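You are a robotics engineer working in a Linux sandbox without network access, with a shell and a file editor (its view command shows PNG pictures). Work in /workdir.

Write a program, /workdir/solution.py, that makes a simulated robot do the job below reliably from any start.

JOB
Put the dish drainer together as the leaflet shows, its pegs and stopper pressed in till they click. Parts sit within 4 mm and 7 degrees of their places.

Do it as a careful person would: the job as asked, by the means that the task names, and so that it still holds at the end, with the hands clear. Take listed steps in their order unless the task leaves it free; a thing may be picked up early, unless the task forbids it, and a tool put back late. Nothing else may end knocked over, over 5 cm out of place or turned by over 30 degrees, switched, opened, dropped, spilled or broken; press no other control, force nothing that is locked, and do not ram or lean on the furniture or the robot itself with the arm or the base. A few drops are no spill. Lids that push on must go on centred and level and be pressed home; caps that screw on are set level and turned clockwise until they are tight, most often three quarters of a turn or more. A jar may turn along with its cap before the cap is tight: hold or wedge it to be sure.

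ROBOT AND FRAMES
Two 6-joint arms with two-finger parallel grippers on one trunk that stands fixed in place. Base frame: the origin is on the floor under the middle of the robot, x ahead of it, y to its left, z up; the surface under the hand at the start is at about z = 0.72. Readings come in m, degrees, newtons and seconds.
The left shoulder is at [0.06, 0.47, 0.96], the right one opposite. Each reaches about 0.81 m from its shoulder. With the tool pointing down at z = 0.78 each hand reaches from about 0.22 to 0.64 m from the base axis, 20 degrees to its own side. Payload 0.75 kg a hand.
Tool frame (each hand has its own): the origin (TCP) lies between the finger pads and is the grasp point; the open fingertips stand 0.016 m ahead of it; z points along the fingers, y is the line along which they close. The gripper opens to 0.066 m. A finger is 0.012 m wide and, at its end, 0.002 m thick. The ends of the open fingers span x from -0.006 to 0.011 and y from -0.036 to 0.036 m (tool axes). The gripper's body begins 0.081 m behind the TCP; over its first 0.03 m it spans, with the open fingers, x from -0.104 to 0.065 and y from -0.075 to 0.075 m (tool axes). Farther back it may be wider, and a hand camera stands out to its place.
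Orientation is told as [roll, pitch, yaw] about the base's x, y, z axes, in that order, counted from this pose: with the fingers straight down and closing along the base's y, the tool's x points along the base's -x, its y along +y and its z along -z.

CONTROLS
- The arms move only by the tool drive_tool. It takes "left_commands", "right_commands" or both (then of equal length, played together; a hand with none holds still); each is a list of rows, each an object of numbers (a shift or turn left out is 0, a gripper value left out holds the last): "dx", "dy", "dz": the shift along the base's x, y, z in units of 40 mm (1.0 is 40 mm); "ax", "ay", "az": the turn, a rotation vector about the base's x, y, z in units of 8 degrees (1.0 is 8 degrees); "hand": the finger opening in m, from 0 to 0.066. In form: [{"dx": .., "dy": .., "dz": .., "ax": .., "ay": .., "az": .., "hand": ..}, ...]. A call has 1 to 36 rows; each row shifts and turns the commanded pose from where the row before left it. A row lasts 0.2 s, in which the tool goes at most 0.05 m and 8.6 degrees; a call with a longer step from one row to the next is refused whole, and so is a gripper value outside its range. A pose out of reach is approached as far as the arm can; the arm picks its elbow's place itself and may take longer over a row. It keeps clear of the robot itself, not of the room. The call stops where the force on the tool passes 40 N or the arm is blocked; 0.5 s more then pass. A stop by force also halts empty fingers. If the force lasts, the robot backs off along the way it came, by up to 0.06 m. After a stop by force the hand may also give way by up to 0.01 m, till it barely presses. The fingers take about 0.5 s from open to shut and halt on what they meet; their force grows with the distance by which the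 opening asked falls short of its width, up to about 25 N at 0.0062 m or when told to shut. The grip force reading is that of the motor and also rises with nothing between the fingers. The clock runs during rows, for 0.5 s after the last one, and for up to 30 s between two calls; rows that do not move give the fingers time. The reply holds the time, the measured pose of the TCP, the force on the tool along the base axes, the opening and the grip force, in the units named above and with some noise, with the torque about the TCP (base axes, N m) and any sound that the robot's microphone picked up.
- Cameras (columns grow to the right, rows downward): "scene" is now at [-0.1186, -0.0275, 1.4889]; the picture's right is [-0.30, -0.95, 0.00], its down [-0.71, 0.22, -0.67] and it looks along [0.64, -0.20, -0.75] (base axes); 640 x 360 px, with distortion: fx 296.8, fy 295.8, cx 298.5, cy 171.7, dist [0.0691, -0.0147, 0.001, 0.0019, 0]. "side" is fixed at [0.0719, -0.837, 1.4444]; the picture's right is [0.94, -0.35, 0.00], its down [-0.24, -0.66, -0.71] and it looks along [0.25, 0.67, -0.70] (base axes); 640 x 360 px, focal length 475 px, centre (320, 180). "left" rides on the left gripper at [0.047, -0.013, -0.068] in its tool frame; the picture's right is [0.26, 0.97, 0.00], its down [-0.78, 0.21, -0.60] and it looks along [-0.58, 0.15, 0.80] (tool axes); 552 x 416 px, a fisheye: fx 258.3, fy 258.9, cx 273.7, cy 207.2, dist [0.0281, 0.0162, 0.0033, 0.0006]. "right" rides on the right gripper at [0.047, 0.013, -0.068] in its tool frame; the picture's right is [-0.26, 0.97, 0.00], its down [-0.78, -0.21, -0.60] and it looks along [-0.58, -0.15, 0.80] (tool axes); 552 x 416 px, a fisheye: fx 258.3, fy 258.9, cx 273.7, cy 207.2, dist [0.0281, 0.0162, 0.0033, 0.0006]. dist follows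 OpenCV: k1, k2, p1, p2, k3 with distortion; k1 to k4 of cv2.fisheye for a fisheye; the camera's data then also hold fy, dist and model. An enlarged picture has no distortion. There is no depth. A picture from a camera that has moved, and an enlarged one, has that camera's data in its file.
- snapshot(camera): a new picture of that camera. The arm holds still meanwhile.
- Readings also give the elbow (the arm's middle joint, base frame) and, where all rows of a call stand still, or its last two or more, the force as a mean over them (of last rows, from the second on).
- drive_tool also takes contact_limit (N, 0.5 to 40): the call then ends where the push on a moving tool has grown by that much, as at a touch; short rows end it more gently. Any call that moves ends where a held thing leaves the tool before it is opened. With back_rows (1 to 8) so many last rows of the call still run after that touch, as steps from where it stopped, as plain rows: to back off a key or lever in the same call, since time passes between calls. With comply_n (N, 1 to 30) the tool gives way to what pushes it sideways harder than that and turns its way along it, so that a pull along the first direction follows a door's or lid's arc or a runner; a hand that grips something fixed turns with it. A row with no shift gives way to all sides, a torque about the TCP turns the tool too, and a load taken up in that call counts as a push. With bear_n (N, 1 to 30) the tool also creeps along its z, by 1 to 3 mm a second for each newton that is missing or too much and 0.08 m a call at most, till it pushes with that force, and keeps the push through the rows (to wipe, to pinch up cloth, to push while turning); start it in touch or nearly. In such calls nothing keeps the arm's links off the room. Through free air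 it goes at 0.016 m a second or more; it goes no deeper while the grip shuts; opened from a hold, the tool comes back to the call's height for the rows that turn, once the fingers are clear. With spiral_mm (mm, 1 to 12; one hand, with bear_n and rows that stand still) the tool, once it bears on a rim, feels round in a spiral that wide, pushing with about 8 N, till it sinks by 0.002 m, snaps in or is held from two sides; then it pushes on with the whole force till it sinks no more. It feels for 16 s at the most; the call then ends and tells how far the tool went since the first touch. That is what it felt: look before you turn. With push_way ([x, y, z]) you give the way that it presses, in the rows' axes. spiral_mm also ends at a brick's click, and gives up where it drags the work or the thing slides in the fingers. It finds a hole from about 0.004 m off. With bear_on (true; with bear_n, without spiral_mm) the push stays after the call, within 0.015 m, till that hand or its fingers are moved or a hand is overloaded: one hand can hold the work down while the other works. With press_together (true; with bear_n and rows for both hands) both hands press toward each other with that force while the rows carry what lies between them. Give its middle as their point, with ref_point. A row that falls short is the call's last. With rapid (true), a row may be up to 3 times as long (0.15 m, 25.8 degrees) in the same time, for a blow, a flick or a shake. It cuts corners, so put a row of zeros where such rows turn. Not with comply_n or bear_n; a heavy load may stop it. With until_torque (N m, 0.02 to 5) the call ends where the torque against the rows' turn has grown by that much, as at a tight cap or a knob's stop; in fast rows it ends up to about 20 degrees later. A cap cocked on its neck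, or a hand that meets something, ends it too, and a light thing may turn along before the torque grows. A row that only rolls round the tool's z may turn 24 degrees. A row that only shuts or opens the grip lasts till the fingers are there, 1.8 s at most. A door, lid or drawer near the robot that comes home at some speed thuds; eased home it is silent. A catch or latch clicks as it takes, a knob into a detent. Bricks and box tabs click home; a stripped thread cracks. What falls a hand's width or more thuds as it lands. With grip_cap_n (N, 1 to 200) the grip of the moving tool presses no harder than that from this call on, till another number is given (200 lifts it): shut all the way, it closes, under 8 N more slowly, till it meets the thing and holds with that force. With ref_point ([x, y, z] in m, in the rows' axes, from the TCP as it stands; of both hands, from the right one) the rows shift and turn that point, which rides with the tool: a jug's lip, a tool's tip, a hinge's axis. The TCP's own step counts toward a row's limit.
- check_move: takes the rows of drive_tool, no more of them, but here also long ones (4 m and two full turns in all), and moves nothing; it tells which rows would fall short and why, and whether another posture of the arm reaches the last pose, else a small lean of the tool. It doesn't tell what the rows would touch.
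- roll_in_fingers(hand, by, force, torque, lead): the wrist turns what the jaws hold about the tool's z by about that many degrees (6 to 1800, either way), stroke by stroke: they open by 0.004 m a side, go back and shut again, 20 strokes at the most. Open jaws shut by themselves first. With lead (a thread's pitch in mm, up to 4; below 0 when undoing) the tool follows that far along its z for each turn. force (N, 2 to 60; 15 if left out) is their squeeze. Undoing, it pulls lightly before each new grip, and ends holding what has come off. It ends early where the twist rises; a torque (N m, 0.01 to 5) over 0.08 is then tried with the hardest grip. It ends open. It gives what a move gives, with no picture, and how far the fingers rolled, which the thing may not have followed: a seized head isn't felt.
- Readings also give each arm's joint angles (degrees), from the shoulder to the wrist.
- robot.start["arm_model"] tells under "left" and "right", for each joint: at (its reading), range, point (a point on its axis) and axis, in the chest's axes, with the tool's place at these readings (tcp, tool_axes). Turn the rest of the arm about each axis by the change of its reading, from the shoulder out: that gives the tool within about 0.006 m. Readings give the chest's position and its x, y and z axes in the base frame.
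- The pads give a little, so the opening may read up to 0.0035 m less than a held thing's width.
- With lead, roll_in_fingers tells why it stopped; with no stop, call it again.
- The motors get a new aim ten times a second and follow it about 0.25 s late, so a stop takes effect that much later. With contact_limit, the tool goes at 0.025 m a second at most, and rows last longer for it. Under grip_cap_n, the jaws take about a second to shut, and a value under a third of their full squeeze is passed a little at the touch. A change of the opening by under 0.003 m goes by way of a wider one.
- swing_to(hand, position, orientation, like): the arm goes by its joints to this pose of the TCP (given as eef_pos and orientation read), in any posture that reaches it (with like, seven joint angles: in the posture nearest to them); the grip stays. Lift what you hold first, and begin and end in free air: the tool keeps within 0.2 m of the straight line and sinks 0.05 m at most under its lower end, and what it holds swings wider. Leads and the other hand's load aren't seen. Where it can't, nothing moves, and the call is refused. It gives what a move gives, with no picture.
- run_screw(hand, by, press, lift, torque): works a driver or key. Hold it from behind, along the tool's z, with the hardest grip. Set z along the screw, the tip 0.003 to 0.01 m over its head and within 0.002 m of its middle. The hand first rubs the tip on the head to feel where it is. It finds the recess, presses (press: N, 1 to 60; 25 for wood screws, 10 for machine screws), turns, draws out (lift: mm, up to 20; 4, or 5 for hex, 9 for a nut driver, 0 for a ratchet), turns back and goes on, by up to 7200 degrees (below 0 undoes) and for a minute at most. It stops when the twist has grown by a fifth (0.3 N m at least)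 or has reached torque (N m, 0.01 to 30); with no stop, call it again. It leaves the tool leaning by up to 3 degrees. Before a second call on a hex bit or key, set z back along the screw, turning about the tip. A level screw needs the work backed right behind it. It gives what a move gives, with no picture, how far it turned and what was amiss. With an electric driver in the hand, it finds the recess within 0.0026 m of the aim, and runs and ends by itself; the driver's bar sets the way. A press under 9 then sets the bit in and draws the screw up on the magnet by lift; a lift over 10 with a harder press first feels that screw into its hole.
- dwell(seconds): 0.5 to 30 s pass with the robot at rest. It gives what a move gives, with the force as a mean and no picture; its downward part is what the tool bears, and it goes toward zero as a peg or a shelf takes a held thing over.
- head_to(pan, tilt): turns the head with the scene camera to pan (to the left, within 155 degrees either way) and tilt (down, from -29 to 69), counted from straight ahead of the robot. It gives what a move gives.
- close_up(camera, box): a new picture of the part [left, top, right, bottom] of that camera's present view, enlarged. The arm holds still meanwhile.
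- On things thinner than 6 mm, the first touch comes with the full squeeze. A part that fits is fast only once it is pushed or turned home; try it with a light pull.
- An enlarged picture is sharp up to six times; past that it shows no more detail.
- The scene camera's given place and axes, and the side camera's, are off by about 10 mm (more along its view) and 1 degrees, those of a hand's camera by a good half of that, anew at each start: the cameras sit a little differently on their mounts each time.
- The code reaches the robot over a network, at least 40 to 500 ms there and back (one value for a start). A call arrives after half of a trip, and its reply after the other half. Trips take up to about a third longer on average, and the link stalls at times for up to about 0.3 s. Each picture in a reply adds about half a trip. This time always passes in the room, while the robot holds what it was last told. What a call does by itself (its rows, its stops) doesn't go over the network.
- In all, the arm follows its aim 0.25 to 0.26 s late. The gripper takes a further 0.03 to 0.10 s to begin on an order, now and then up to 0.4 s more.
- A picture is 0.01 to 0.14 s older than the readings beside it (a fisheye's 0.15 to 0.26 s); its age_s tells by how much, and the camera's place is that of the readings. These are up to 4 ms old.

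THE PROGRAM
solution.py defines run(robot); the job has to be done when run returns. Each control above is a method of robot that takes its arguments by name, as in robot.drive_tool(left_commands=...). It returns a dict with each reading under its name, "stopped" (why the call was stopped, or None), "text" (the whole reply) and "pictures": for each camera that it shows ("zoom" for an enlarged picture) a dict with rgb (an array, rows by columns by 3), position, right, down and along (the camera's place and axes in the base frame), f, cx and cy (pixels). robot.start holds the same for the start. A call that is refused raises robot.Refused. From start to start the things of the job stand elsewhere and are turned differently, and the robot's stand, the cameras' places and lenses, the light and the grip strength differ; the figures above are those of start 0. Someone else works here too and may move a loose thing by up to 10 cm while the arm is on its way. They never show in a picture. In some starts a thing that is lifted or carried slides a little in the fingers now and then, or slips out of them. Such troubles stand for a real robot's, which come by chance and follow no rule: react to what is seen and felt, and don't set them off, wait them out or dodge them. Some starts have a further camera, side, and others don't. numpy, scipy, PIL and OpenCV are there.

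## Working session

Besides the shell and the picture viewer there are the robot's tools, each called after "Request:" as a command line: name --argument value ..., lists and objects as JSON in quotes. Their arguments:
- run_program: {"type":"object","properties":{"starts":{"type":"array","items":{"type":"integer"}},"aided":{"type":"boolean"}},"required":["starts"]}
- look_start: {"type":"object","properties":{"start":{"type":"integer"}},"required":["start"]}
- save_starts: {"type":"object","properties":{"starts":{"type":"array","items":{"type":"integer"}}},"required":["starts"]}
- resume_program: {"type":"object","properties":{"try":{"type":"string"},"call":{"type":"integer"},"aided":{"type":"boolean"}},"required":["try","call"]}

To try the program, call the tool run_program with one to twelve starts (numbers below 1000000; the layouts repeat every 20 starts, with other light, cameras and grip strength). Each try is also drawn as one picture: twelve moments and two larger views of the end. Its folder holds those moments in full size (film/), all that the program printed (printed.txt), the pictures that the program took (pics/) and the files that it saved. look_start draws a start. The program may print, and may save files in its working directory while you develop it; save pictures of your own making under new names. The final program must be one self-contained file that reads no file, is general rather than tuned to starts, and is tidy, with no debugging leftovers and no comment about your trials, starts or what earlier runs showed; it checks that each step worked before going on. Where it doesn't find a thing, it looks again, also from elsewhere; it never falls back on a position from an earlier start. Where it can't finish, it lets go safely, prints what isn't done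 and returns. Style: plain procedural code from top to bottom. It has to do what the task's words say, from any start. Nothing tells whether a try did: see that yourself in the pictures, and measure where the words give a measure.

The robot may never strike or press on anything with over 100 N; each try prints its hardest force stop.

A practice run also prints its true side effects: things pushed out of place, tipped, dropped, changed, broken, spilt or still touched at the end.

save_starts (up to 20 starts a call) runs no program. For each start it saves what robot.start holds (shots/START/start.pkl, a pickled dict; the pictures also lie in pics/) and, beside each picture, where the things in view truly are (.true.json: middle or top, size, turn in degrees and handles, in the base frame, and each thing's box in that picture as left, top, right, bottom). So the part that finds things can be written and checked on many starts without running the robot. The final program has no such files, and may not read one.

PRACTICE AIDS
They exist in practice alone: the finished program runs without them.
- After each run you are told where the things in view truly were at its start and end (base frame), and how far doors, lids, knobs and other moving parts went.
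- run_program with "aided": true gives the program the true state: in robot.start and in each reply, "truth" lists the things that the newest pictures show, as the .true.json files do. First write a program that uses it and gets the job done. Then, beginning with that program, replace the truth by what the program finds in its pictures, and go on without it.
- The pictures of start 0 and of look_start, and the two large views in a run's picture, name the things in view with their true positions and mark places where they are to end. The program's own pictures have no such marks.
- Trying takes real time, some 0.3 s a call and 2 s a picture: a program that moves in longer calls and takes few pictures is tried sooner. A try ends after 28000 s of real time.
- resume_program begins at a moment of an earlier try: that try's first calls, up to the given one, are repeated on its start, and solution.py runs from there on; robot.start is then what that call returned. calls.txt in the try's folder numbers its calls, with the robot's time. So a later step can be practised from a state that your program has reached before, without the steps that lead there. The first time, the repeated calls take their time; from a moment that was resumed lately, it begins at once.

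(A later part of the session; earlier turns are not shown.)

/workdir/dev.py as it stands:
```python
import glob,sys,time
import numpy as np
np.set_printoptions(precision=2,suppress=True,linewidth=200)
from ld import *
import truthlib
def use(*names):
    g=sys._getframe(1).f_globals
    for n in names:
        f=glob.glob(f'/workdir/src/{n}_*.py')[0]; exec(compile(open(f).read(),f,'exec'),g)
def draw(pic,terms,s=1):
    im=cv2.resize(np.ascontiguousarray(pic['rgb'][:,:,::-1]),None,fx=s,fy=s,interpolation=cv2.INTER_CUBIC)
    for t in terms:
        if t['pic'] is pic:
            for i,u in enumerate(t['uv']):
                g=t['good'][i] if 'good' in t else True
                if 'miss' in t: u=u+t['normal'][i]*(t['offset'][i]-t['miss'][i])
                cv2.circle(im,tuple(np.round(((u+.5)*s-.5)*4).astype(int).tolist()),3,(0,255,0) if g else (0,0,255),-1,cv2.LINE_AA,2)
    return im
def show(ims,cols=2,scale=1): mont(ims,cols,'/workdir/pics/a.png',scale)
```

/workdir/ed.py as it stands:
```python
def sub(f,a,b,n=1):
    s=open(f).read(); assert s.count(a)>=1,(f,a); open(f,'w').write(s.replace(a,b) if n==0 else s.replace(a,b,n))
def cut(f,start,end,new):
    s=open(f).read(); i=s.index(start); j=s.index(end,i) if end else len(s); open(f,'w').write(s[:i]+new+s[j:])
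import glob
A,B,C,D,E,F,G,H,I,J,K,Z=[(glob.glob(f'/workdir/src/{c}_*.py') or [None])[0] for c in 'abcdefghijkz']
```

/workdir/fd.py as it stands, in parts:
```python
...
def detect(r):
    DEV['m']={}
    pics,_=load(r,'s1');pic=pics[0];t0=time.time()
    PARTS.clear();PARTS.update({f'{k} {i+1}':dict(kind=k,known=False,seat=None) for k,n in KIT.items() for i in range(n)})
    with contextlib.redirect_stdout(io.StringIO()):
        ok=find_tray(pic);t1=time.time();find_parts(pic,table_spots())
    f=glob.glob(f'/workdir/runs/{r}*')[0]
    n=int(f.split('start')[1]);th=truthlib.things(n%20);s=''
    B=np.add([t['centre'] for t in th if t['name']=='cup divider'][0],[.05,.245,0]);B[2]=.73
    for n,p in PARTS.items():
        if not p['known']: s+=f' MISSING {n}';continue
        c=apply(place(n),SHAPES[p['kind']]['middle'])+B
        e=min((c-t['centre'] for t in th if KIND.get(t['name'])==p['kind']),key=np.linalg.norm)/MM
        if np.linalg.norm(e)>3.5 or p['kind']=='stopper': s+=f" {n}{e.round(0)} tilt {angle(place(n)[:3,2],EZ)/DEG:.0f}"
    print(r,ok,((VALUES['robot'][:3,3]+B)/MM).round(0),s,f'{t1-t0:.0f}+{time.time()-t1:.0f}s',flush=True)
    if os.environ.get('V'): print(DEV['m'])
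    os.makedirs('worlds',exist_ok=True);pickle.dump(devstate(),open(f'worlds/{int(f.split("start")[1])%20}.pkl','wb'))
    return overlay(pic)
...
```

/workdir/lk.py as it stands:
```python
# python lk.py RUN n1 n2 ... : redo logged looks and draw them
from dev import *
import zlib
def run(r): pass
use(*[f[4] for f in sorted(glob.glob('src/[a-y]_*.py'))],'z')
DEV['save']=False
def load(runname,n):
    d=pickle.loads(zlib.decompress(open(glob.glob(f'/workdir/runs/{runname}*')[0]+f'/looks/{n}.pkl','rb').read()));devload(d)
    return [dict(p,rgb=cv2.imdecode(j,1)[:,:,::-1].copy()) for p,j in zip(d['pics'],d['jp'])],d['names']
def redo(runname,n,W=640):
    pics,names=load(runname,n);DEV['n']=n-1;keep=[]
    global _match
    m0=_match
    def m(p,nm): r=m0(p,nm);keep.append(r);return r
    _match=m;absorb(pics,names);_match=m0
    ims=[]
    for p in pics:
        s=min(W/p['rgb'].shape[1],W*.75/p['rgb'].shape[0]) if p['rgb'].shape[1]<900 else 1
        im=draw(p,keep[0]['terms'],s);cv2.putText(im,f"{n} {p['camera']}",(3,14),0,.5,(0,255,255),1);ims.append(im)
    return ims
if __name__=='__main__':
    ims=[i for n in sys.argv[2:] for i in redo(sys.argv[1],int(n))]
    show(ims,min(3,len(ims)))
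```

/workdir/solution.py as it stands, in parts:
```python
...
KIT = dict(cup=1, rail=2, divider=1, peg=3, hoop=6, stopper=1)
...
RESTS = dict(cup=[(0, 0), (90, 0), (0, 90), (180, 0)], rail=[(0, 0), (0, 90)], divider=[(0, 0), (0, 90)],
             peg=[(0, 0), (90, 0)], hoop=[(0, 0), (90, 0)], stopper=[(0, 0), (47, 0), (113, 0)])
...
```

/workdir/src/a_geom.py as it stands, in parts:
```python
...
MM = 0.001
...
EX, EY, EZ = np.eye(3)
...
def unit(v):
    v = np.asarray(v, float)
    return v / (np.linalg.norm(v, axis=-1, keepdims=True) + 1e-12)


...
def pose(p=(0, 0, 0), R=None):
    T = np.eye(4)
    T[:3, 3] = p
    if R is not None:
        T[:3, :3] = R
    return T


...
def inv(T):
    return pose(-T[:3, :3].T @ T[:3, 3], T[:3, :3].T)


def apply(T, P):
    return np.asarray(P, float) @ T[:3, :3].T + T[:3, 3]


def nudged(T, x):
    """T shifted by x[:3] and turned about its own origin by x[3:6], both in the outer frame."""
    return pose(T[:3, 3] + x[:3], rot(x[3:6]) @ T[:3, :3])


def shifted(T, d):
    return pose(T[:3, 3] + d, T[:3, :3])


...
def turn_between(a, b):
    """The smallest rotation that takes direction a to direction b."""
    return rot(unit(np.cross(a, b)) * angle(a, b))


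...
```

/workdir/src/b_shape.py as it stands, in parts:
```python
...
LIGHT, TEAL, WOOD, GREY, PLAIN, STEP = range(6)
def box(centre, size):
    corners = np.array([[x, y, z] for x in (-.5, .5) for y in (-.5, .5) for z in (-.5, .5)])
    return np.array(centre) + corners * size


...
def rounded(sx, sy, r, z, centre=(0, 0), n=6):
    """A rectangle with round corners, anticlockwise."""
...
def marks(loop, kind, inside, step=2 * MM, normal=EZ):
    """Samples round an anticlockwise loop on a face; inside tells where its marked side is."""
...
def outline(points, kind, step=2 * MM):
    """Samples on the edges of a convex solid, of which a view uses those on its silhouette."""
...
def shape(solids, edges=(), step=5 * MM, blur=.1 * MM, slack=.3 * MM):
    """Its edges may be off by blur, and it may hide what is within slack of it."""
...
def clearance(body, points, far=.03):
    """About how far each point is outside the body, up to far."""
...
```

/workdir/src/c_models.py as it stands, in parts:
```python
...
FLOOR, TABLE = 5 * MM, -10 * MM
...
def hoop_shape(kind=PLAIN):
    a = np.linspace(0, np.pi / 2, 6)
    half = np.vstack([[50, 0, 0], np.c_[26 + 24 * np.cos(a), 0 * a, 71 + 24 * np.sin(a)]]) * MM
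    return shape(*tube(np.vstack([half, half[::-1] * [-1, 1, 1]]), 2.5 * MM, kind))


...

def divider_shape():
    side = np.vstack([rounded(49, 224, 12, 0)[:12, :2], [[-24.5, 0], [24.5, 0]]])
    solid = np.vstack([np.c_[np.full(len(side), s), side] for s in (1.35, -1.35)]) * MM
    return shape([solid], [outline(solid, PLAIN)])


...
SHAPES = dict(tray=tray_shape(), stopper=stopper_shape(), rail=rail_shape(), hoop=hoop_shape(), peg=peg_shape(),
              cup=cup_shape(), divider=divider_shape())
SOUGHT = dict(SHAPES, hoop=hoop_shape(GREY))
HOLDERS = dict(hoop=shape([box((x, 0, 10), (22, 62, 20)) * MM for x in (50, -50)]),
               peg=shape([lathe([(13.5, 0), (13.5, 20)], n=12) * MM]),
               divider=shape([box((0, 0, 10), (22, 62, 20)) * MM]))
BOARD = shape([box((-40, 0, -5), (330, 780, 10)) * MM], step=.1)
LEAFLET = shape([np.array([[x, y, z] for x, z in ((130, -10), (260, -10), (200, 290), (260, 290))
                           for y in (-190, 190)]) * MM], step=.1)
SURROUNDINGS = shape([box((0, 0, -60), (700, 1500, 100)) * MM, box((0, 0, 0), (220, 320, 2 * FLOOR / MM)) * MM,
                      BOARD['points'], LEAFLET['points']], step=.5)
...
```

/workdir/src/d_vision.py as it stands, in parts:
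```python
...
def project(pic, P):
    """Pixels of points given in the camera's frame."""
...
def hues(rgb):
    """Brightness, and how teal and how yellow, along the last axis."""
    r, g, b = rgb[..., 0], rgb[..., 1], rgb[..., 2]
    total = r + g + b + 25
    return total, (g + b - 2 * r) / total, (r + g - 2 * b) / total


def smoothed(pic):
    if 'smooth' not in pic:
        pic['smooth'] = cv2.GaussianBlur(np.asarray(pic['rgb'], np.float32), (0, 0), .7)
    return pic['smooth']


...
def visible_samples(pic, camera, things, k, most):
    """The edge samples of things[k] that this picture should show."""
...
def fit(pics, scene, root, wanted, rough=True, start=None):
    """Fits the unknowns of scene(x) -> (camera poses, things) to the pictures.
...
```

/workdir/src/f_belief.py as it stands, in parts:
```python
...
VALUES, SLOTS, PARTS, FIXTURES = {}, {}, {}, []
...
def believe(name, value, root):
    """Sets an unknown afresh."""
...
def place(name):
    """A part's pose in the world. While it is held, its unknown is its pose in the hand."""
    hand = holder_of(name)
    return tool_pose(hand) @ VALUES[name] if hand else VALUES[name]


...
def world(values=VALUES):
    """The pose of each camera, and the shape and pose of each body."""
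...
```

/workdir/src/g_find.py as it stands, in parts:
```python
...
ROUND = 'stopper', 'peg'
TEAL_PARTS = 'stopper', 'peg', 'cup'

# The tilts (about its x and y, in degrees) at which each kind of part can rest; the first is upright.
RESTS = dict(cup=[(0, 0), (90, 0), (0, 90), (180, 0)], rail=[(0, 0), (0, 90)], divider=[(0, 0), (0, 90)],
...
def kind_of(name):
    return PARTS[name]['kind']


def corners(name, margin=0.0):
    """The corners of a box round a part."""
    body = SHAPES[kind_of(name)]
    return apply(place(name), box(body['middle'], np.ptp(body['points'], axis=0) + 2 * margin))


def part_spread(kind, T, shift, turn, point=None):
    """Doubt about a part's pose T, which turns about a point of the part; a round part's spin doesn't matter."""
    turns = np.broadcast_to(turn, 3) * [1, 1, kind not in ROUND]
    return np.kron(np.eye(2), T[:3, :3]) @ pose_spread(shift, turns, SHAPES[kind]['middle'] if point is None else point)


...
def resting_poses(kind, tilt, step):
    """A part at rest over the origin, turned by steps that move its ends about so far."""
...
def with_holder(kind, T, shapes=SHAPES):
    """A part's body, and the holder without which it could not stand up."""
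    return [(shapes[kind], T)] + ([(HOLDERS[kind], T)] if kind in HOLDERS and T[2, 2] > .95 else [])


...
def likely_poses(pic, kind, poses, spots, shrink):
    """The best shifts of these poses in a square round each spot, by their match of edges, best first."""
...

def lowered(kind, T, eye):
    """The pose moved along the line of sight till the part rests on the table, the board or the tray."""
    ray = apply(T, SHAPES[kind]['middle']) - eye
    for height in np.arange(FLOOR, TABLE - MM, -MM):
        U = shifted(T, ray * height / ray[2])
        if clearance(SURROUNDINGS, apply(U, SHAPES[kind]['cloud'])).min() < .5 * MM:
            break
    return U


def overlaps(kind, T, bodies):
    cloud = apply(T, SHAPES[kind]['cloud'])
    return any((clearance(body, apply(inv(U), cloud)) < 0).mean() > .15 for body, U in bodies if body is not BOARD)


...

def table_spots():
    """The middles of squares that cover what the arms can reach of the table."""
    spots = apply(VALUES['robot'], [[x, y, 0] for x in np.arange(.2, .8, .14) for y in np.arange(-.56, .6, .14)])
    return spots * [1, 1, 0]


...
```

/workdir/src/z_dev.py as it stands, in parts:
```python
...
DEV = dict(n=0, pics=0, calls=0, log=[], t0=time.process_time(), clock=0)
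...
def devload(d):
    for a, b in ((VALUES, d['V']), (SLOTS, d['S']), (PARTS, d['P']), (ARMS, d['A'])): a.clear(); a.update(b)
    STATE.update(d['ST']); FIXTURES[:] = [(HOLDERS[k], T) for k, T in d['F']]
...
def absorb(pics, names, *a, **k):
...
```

```bash
cd /workdir; python - <<'E'
from ed import *
cut(G,"def overlaps(","def table_spots(",'''def over_tray(points, margin=0.0):
    return (abs(points[:, :2]) < np.array([.11, .16]) + margin).all(1).any()


def overlaps(kind, T, bodies):
    cloud = apply(T, SHAPES[kind]['cloud'])
    return any((clearance(body, apply(inv(U), cloud)) < 0).mean() > .15 for body, U in bodies if body is not BOARD)


def greyer_share(term):
    """The share of an outline at which the inside is less yellow than the outside."""
    inside, outside = (hues(cv2.remap(smoothed(term['pic']), (term['uv'] + d * term['normal'])[None].astype(np.float32),
                                      None, cv2.INTER_LINEAR))[2] for d in (2, -2.5))
    return (inside < outside - .025).mean()


def tried_pose(pic, kind, T):
    """How well a part fits the picture near this pose, and its fitted pose; no merit at all where it can't be."""
    cameras, bodies = world()
    camera, own, others = cameras[pic['camera']], with_holder(kind, T), [*bodies.values(), (LEAFLET, np.eye(4))]
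    if (len(own) > 1 and over_tray(apply(T, own[1][0]['points'])) or overlaps(kind, T, others)
            or len(visible_samples(pic, camera, own + others, 0, 100)) < 35):
        return 0, T
    result = fit([pic], lambda x: ([camera], with_holder(kind, nudged(T, x)) + others),
                 part_spread(kind, T, 4, (1.2, 1.2, 4) if len(own) > 1 else 7), [0])
    merit = result['share'][0] * min(1, result['good'][0] / 50)
    if kind in ('hoop', 'divider') and result['terms']:
        merit = (merit + greyer_share(result['terms'][0])) / 2
    return max(merit, .01), nudged(T, result['x'])


def missing(kind):
    return [name for name, part in PARTS.items() if part['kind'] == kind and not part['known']]


def note_part(pic, name, T):
    kind = kind_of(name)
    upright = len(with_holder(kind, T)) > 1
    believe(name, T, part_spread(kind, T, 3 if upright else 5, 1.2 if upright else 4))
    PARTS[name].update(known=True, seat=None)
    if upright and not overlaps(kind, T, FIXTURES):
        FIXTURES.append((HOLDERS[kind], pose(T[:3, 3] * [1, 1, 0], turn_between(T[:3, 2], EZ) @ T[:3, :3])))
    absorb([pic], [name])


def find_kind(pic, kind, tilts, spots):
    """Looks round these spots for the parts of one kind whose place isn't known."""
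    body, shrink, eye = SHAPES[kind], COARSENESS[kind], world()[0][pic['camera']][:3, 3]
    doubtful = []
    for tilt in tilts:
        tried, count = [], 0
        poses = resting_poses(kind, tilt, 1.5 * shrink * MM) if missing(kind) else []
        for T in islice(likely_poses(pic, kind, poses, spots, shrink), 500):
            if not missing(kind) or count >= 10 + 2 * len(missing(kind)):
                break
            if all(np.linalg.norm((T - other)[:3] @ np.c_[box(body['middle'], .05), np.ones(8)].T, axis=0).max() > 12 * MM
                   for other in tried):
                tried.append(T)
                merit, U = tried_pose(pic, kind, lowered(kind, T, eye))
                if .5 < merit < .8:
                    merit, U = max((merit, U), tried_pose(pic, kind, U), key=lambda row: row[0])
                count += 0 < merit < .8
                if merit >= .8:
                    note_part(pic, missing(kind)[0], U)
                elif merit > .55:
                    doubtful.append((merit, U))
    for merit, T in sorted(doubtful, key=lambda row: -row[0]):
        if missing(kind) and tried_pose(pic, kind, T)[0] > .55:
            note_part(pic, missing(kind)[0], T)


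def find_parts(pic, spots, fallen=False):
    for kind in KIT:
        find_kind(pic, kind, RESTS[kind] if fallen or kind == 'stopper' else RESTS[kind][:1], spots)


''')
sub(G,"TEAL_PARTS = 'stopper', 'peg', 'cup'\n","TEAL_PARTS = 'stopper', 'peg', 'cup'\nCOARSENESS = dict(cup=8, rail=8, divider=4, peg=4, hoop=4, stopper=2)\n")
sub('fd.py',"np.linalg.norm(e)>3.5","np.linalg.norm(e)>6")
E
cat > fda.sh <<'E'
(V=$V OMP_NUM_THREADS=1 python fd.py 016_start102 016_start103 016_start107 016_start108 016_start109 > o1.txt &  V=$V OMP_NUM_THREADS=1 python fd.py 016_start110 016_start112 016_start114 016_start116 016_start119 > o2.txt; wait); cat o1.txt o2.txt | tr -d "',"| cut -c1-420
E
V=1 bash fda.sh
```

```text
016_start102 True [13.  6.  8.]  stopper 1[-9.  3.  9.] tilt 48 4+20s
{cup: [90] rail: [92 99] divider: [23 28 100] peg: [94 94 92] hoop: [63 63 60 60 59 58 58 58 67 66 66 67 48 24 47 29 65 66 26 34 62 62 32 64 66 59 59 59 59 66 66 44 33 60 60 66 67 63 60 58 64] stopper: [48 2 6 14 6 37 14 3 4 2 1 2 84]}
016_start103 True [-17.   5.  -0.]  cup 1[-9.  4.  8.] tilt 5 peg 3[-16.   6.  13.] tilt 1 stopper 1[ 2. -0.  0.] tilt 3 4+26s
{cup: [61 61 40 60 61 31 61 63 23 23 23 45 18 20 19 63] rail: [86 87] divider: [42 48 50 47 96] peg: [94 91 75 74 3 90] hoop: [68 67 63 62 66 64 69 65 71 72 72 71 48 44 68 69 66 69 72 71 57 55 42 43 31 42 34 54 56 53 39 41 25 48 71 72 68 68 65 63] stopper: [78 78 47 1 1 17 32 11 12 6 3 3 2 39 34 40 37 33 32 29 43 32 30 27 42 61 67 62 63 58 63 29 41 42 40 26 30 48 35 45 78]}
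016_start107 True [-4.  5.  1.]  divider 1[224. 435.   5.] tilt 2 stopper 1[ 1. -1. -2.] tilt 113 2+27s
{cup: [77 78 84] rail: [99 72 71 58 58 40 31 35 39 54 55 39 48 39 23 34 71] divider: [86] peg: [89 93 93] hoop: [61 62 63 63 60 60 61 62 70 70 69 68 70 70 52 43 68 68 60 61 31 25 59 60 62 64 60 60 25 24 62 62 44 37 33 70 68 64 63 62 60] stopper: [29 1 26 5 1 4 1 20 1 1 3 1 38 26 34 30 25 26 1 11 2 1 26 1 84]}
016_start108 True [ -8. -16.  14.]  peg 3[-21.   9.  15.] tilt 1 stopper 1[-2.  1.  2.] tilt 46 2+27s
{cup: [95] rail: [100 98] divider: [39 66 16 26 43 66 16 28 19 69 24 63 36 53 53 100] peg: [92 94 76 76 4 1 26 83] hoop: [67 66 63 64 63 63 59 59 72 73 73 74 72 73 31 66 65 58 59 61 59 40 12 38 39 39 63 62 36 35 23 72 74 37 73 74 66 65 64 63] stopper: [1 24 33 1 16 35 6 9 12 1 55 52 22 52 57 57 60 16 48 51 55 1 12 55 55 1 12 21 6 31 22 40 1 9 19 53 55 54 45 1 41 1 1 59]}
016_start109 True [ -6.  -3. -11.]  stopper 1[ 2. -1. -2.] tilt 2 1+16s
{cup: [88] rail: [84 60 60 44 36 44 37 43 59 60 36 37 36 35 36 60] divider: [51 52 27 53 54 66 22 64 16 89] peg: [84 92 91] hoop: [65 65 64 62 74 75 63 63 60 61 73 73 39 45 38 74 75 73 74 65 65 37 43 60 73 18 21 72 73 45 63 62 60 60 42 75 73 64 63 62 62] stopper: [87]}
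016_start110 True [-7.  9.  2.]  cup 1[ 8. -6. -8.] tilt 8 divider 1[ 41. -92.   3.] tilt 0 hoop 2[ 5.  2. -4.] tilt 2 stopper 1[ 3. -2. -5.] tilt 112 4+27s
{cup: [74 73 77 76 38 67 75 78 80] rail: [77 77 90 40 80 81] divider: [58 58 57 38 43 35 56 26 59 59 55 50 44 58 58 46 58 58 31 52 58] peg: [93 98 79 79 64 1 57 68 11 12 5 11 1 12 8 29 79] hoop: [60 62 61 60 62 60 63 62 59 60 39 69 68 18 66 69 69 69 23 61 60 39 39 66 68 35 31 33 25 61 62 63 63 37 66 70 62 62 63 61] stopper: [40 1 14 17 45 1 5 4 1 9 10 10 45 2 42 13 47 1 35 2 1 1 53 53 48 77 78 78 80 50 49 1 44 11 22 
016_start112 True [-4.  1. -9.]  cup 1[-7.  2.  7.] tilt 1 divider 1[ 42. -99.   3.] tilt 0 stopper 1[ 3. -1. -2.] tilt 45 4+25s
{cup: [60 61 62 62 39 35 21 61 62 20 27 17 19 36 39 62] rail: [86 80] divider: [25 45 42 38 29 47 65 64 43 51 44 79 79 31 43 76] peg: [95 87 94] hoop: [65 64 66 65 67 67 71 72 72 71 73 73 70 71 70 72 71 72 67 66 72 72 65 66 68 65 29 52 50 51 50 4 56 67 60 71 65 64 70 72 42 73 72 73 65 68 67] stopper: [37 11 1 2 6 10 11 13 7 1 17 13 77 77 76 79 75 76 16 2 79 78 77 76 16 1 3 2 1 37 6 16 28 1 6 36 45 5 18 2 1 78]}
016_start114 True [-0.  2. -0.]  cup 1[ 7. -5. -6.] tilt 1 divider 1[ -24. -185.   -6.] tilt 1 stopper 1[ 2. -0. -1.] tilt 0 6+27s
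{cup: [74 77 71 76 85] rail: [96 38 83] divider: [55 74 46 44 35 64 62 57 58 30 43 56 56 35 31 69 69 75] peg: [86 87 89] hoop: [68 68 63 64 68 68 66 67 72 72 72 74 69 71 66 69 30 68 67 71 73 71 70 63 65 54 66 67 67 68 66 29 64 64 35 30 11 67 67 73 70 71 69 67 68] stopper: [73 71 7 12 8 1 1 3 14 4 1 1 11 57 58 59 60 60 62 58 60 53 59 55 61 33 47 35 37 20 53 58 68 70 62 62 43 63 63 57 63 24 32 45 44 48 29 32 74]}
016_start116 True [-21.  10.  21.]  cup 1[ 6. -4. -7.] tilt 11 divider 1[ 43. -99.   0.] tilt 0 hoop 2[ 5.  3. -5.] tilt 2 stopper 1[ 1. -0. -2.] tilt 51 1+18s
{cup: [79 79 59 78 80] rail: [86 97] divider: [38 35 42 67 21 68 22 68 29 65 30 74 74 44 66 61 50 44 74] peg: [94 87 90] hoop: [67 64 66 67 63 64 67 69 46 42 73 72 65 66 40 72 72 46 40 14 43 29 63 65 73 72 66 65 32 72 71 67 65 64 63 72 73 67 67 67 65] stopper: [26 48 4 1 1 4 41 3 11 16 3 5 86]}
016_start119 True [-6.  6. 10.]  divider 1[ 147. -130.    0.] tilt 1 stopper 1[-191. -432.  -10.] tilt 113 3+26s
{cup: [71 71 71 73 41 33 29 32 27 27 36 31 40 24 72] rail: [60 65 51 52 47 39 85 63 61 29 34 52 53 47 43 33 50 64] divider: [52 53 73 73 41 53 53 58 58 55 56 37 57 56 75 75 58 58 17 79 78 77] peg: [91 63 64 66 63 41 5 7 22 11 34 29 29 7 29 29 29 63 65] hoop: [65 65 63 64 65 67 74 73 67 67 75 76 64 65 28 75 76 74 74 66 66 39 64 61 74 73 41 64 64 59 54 54 59 41 14 65 65 57 59 76 74 74 67 67 65] stopper: [50 51 53 41 25
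```

```bash
cd /workdir; python - <<'E'
from ed import *
sub(C,"def divider_shape():","def divider_shape(kind=PLAIN):")
sub(C,"[outline(solid, PLAIN)]","[outline(solid, kind)]")
sub(C,"hoop=hoop_shape(GREY))","hoop=hoop_shape(GREY), divider=divider_shape(GREY))")
sub(C,"SURROUNDINGS = shape([box((0, 0, -60), (700, 1500, 100)) * MM,","SURROUNDINGS = shape([box((80, 0, -60), (720, 1500, 100)) * MM,")
cut(G,"def lowered(","def over_tray(",'''def lowered(kind, T, eye):
    """The pose moved along the line of sight till the part rests on the table, the board or the tray."""
    ray = apply(T, SHAPES[kind]['middle']) - eye
    for height in np.arange(TABLE, FLOOR + MM, MM):
        U = shifted(T, ray * height / ray[2])
        if clearance(SURROUNDINGS, apply(U, SHAPES[kind]['cloud'])).min() > -.7 * MM:
            break
    return U


''')
sub(G,"def over_tray(points, margin=0.0):\n    return (abs(points[:, :2]) < np.array([.11, .16]) + margin).all(1).any()",
'''def over_tray(points):
    return (abs(points[:, :2]) < [.11, .16]).all(1).any()''')
cut(G,"    if (len(own) > 1 and over_tray","    merit = result",'''    below = apply(T, SHAPES[kind]['middle']) * [1, 1, 0] + [0, 0, 2 * TABLE]
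    if (len(own) > 1 and (over_tray(apply(T, own[1][0]['points'])) or T[2, 3] < TABLE / 2)
            or clearance(SURROUNDINGS, below[None])[0] > 0 or overlaps(kind, T, others)
            or len(visible_samples(pic, camera, own + others, 0, 100)) < 35):
        return 0, T
    root = part_spread(kind, T, 4, (1, 1, 4) if len(own) > 1 else 7)
    root[2] *= .1 if len(own) > 1 else .5
    result = fit([pic], lambda x: ([camera], with_holder(kind, nudged(T, x)) + others), root, [0])
''')
cut(G,"def note_part(","def find_parts(",'''def note_part(name, T, eye):
    """From one side only, a loose part's distance is less sure than its direction."""
    kind = kind_of(name)
    upright = len(with_holder(kind, T)) > 1
    ray = np.r_[unit(T[:3, 3] - eye), 0, 0, 0] * (3 if upright else 7) * MM
    believe(name, T, np.c_[part_spread(kind, T, 2, 1.2 if upright else 3.5), ray])
    PARTS[name].update(known=True, seat=None)
    if upright and not overlaps(kind, T, FIXTURES):
        FIXTURES.append((HOLDERS[kind], pose(T[:3, 3] * [1, 1, 0], turn_between(T[:3, 2], EZ) @ T[:3, :3])))


def is_near(kind, T, poses):
    points = box(SHAPES[kind]['middle'], .06)
    return any(np.linalg.norm(apply(T, points) - apply(U, points), axis=1).max() < 14 * MM for U in poses)


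def find_kind(pic, kind, tilts, spots):
    """Looks round these spots for the parts of one kind whose place isn't known.

    A clear match is taken at once; of the others the best, unless a closer look has refuted it."""
    shrink, eye, doubtful = COARSENESS[kind], world()[0][pic['camera']][:3, 3], []
    for tilt in tilts:
        tried, count = [], 0
        poses = resting_poses(kind, tilt, 1.5 * shrink * MM) if missing(kind) else []
        for T in islice(likely_poses(pic, kind, poses, spots, shrink), 500):
            if not missing(kind) or count >= 10 + 2 * len(missing(kind)):
                break
            T = lowered(kind, T, eye)
            if not is_near(kind, T, tried):
                merit, U = tried_pose(pic, kind, T)
                tried += [T, U]
                count += merit > 0
                if merit > (.9 if kind == 'divider' else .8):
                    note_part(missing(kind)[0], U, eye)
                elif merit > .55 and not overlaps(kind, U, REFUTED):
                    doubtful.append((merit, U))
    for merit, T in sorted(doubtful, key=lambda row: -row[0]):
        if missing(kind) and not overlaps(kind, T, world()[1].values()):
            note_part(missing(kind)[0], T, eye)


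''')
sub(G,"COARSENESS =","REFUTED = []\nCOARSENESS =")
sub('fd.py',"print(DEV['m'])","print({k:v[:14] for k,v in DEV['m'].items() if k in os.environ['V']})")
E
V=divider,stopper,hoop bash fda.sh
```

```text
016_start102 True [13.  7.  8.]  stopper 1[ 0. -1.  0.] tilt 49 6+17s
{divider: [70 100] hoop: [63 60 59 59 67 66 24 29 27 65 61 40 67 34] stopper: [39 1 5 36 7 4 1 1 1 1 1 1 86]}
016_start103 True [-17.   5.  -0.]  cup 1[ 8. -4. -6.] tilt 5 stopper 1[ 2. -0.  1.] tilt 3 7+28s
{divider: [96] hoop: [68 63 66 64 71 69 59 29 66 68 71 34 44 46] stopper: [78 47 5 8 1 17 2 15 3 9 3 4 43 37]}
016_start107 True [-4.  5.  1.]  stopper 1[ 0.  0. -0.] tilt 113 1+23s
{divider: [65 74 100] hoop: [61 63 60 62 71 68 57 63 58 28 59 63 24 31] stopper: [30 1 26 5 2 3 20 1 2 1 1 1 37 26]}
016_start108 True [ -8. -16.  14.]  stopper 1[ 1. -0. -1.] tilt 51 2+17s
{divider: [100] hoop: [68 63 62 62 72 72 33 66 71 60 70 15 27 62] stopper: [1 46 32 16 1 26 1 9 14 15 2 1 84]}
016_start109 True [ -7.  -3. -11.]  stopper 1[ 1. -0.  0.] tilt 3 2+15s
{divider: [68 23 54 89 88 38 47 41 48 66 46 59] hoop: [63 64 73 59 61 72 45 31 73 15 71 64 38 56] stopper: [87]}
016_start110 True [-7.  9.  2.]  cup 1[ 10.  -7. -10.] tilt 8 stopper 1[ 0.  0. -1.] tilt 113 6+24s
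{divider: [38 96] hoop: [61 62 60 62 69 32 26 64 20 57 37 36 33 34] stopper: [39 1 1 47 1 10 9 3 7 3 1 1 45 1]}
016_start112 True [-4.  1. -9.]  stopper 1[ 1. -0. -0.] tilt 46 1+24s
{divider: [98] hoop: [67 65 67 71 71 71 71 59 69 67 46 20 53 3] stopper: [11 26 1 45 12 1 15 5 2 1 1 1 81]}
016_start114 True [-0.  2. -0.]  cup 1[ 5. -4. -4.] tilt 1 stopper 1[1. 0. 0.] tilt 1 4+27s
{divider: [58 60 73 57 66 36 43 41 50 53 40 89] hoop: [68 63 67 67 71 72 66 39 69 69 68 67 54 67] stopper: [67 1 1 1 3 4 1 1 1 1 1 1 58 60]}
016_start116 True [-21.  10.  21.]  cup 1[ 6. -4. -6.] tilt 11 stopper 1[ 1. -0. -1.] tilt 51 2+19s
{divider: [99] hoop: [62 67 63 67 72 70 8 66 30 69 66 19 73 68] stopper: [19 47 1 1 1 4 30 3 11 4 3 3 85]}
016_start119 True [-5.  6. 10.]  stopper 1[ 2. -1. -1.] tilt 108 5+24s
{divider: [75 77 53 76 75 65 93] hoop: [66 64 65 73 67 75 47 63 41 74 23 64 52 25] stopper: [58 51 42 12 25 1 16 6 14 28 41 4 33 26]}
```

```bash
cd /workdir; cat > t.py <<'E'
from lk import *
import lk
views=[]
for n in (80,81,82,83):
    pics,names=load('015',n)
    for p in pics:
        c,b=world();T=place('cup 1');views.append((p,c[p['camera']],T,[v for k,v in b.items() if k!='cup 1']))
for i in (102,107,108,109,114,112,116):
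    pics,_=load(f'016_start{i}','s1');devload(pickle.load(open(f'worlds/{i%20}.pkl','rb')));c,b=world();T=place('cup 1');p=pics[0]
    uv=project(p,apply(inv(c['scene']),corners('cup 1',.02)));lo=uv.min(0).astype(int);hi=uv.max(0).astype(int)
    p=dict(p,rgb=p['rgb'][lo[1]:hi[1],lo[0]:hi[0]].copy(),cx=p['cx']-lo[0],cy=p['cy']-lo[1])
    views.append((p,c['scene'],T,[v for k,v in b.items() if k!='cup 1']))
def mk(L,W,dL,R,cb,ct,H,wall,zm):
    hull=np.vstack([rounded(L-dL-2*cb,W-dL-2*cb,R-cb,0),rounded(L-dL,W-dL,R,cb),rounded(L,W,R,H-ct),rounded(L-2*ct,W-2*ct,R-ct,H)])*MM
    return dict(SHAPES['cup'],blur=.1*MM,edges=np.vstack([outline(hull,TEAL),marks(rounded(L-2*wall,W-2*wall,R-wall,H-zm)*MM,LIGHT,False)]),planes=[np.unique(ConvexHull(hull).equations.round(6),axis=0)])
def ev(par,upd=False):
    s=mk(*par);tot=[]
    for j,(p,c,T,o) in enumerate(views):
        r=fit([p],lambda x:([c],[(s,nudged(T,x))]+o),part_spread('cup',T,4,2),[0],upd)
        t=r['terms'][0];tot.append((np.exp(-(t['miss']/t['noise']/1.3)**2)*(t['strength']>.25)).mean())
        if upd: views[j]=(p,c,nudged(T,r['x']),o)
    return np.array(tot)
par=np.array([100,56,0,7,.3,.7,95,2.7,0.]);print(ev(par,True));best=ev(par).mean()
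st=np.array([0,.5,.6,1,.8,.4,.7,.3,0])
for it in range(4):
    for k in np.flatnonzero(st):
        for sg in (1,-1):
            q=par.copy();q[k]+=sg*st[k]
            if q[4]<=0 or q[5]<=0: continue
            v=ev(q).mean()
            if v>best: best,par=v,q;break
    print(par,best,ev(par,True),flush=True);best=ev(par).mean();st*=.75
E
OMP_NUM_THREADS=1 python t.py
```

```text
[0.42 0.72 0.45 0.4  0.4  0.58 0.5  0.79 0.58 0.79 0.78 0.56 0.53 0.59]
[100.   56.    0.6   7.    1.1   0.3  95.    3.    0. ] 0.6130636130746047 [0.49 0.67 0.58 0.53 0.51 0.66 0.46 0.76 0.67 0.76 0.7  0.62 0.53 0.67]
[100.   56.    0.6   7.    1.7   0.3  95.    3.    0. ] 0.6212232876503876 [0.48 0.67 0.58 0.54 0.52 0.67 0.49 0.76 0.66 0.76 0.72 0.61 0.55 0.71]
[100.    56.     0.94   7.     1.7    0.52  95.     3.     0.  ] 0.6228953029197584 [0.48 0.67 0.56 0.5  0.52 0.69 0.5  0.78 0.66 0.78 0.72 0.64 0.53 0.7 ]
[100.    56.21   0.94   7.     1.7    0.52  95.     3.     0.  ] 0.6248395080475705 [0.5  0.68 0.55 0.52 0.53 0.67 0.5  0.76 0.66 0.77 0.71 0.67 0.57 0.7 ]
```

```bash
cd /workdir && ls && wc -l src/*.py
```

```text
an1.py
an2.py
an3.py
an4.py
an5.py
an6.py
an7.py
an8.py
ba2.py
ba_base.py
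ba_f.py
ba_fing.py
ba_p.py
dev.py
ed.py
exp1.py
exp2.py
exp3.py
exp4.py
explib.py
explib2.py
fd.py
fda.sh
kin.py
ld.py
lk.py
mont.py
mos.py
o1.txt
o2.txt
pics
runs
sba.py
shots
simstart.py
solution.py
src
src_old
start0
t.py
truthlib.py
vis0.py
viscore.py
worlds
   84 src/a_geom.py
  137 src/b_shape.py
  105 src/c_models.py
  243 src/d_vision.py
  156 src/e_arm.py
  230 src/f_belief.py
  196 src/g_find.py
  284 src/h_plan.py
   58 src/z_dev.py
 1493 total
```

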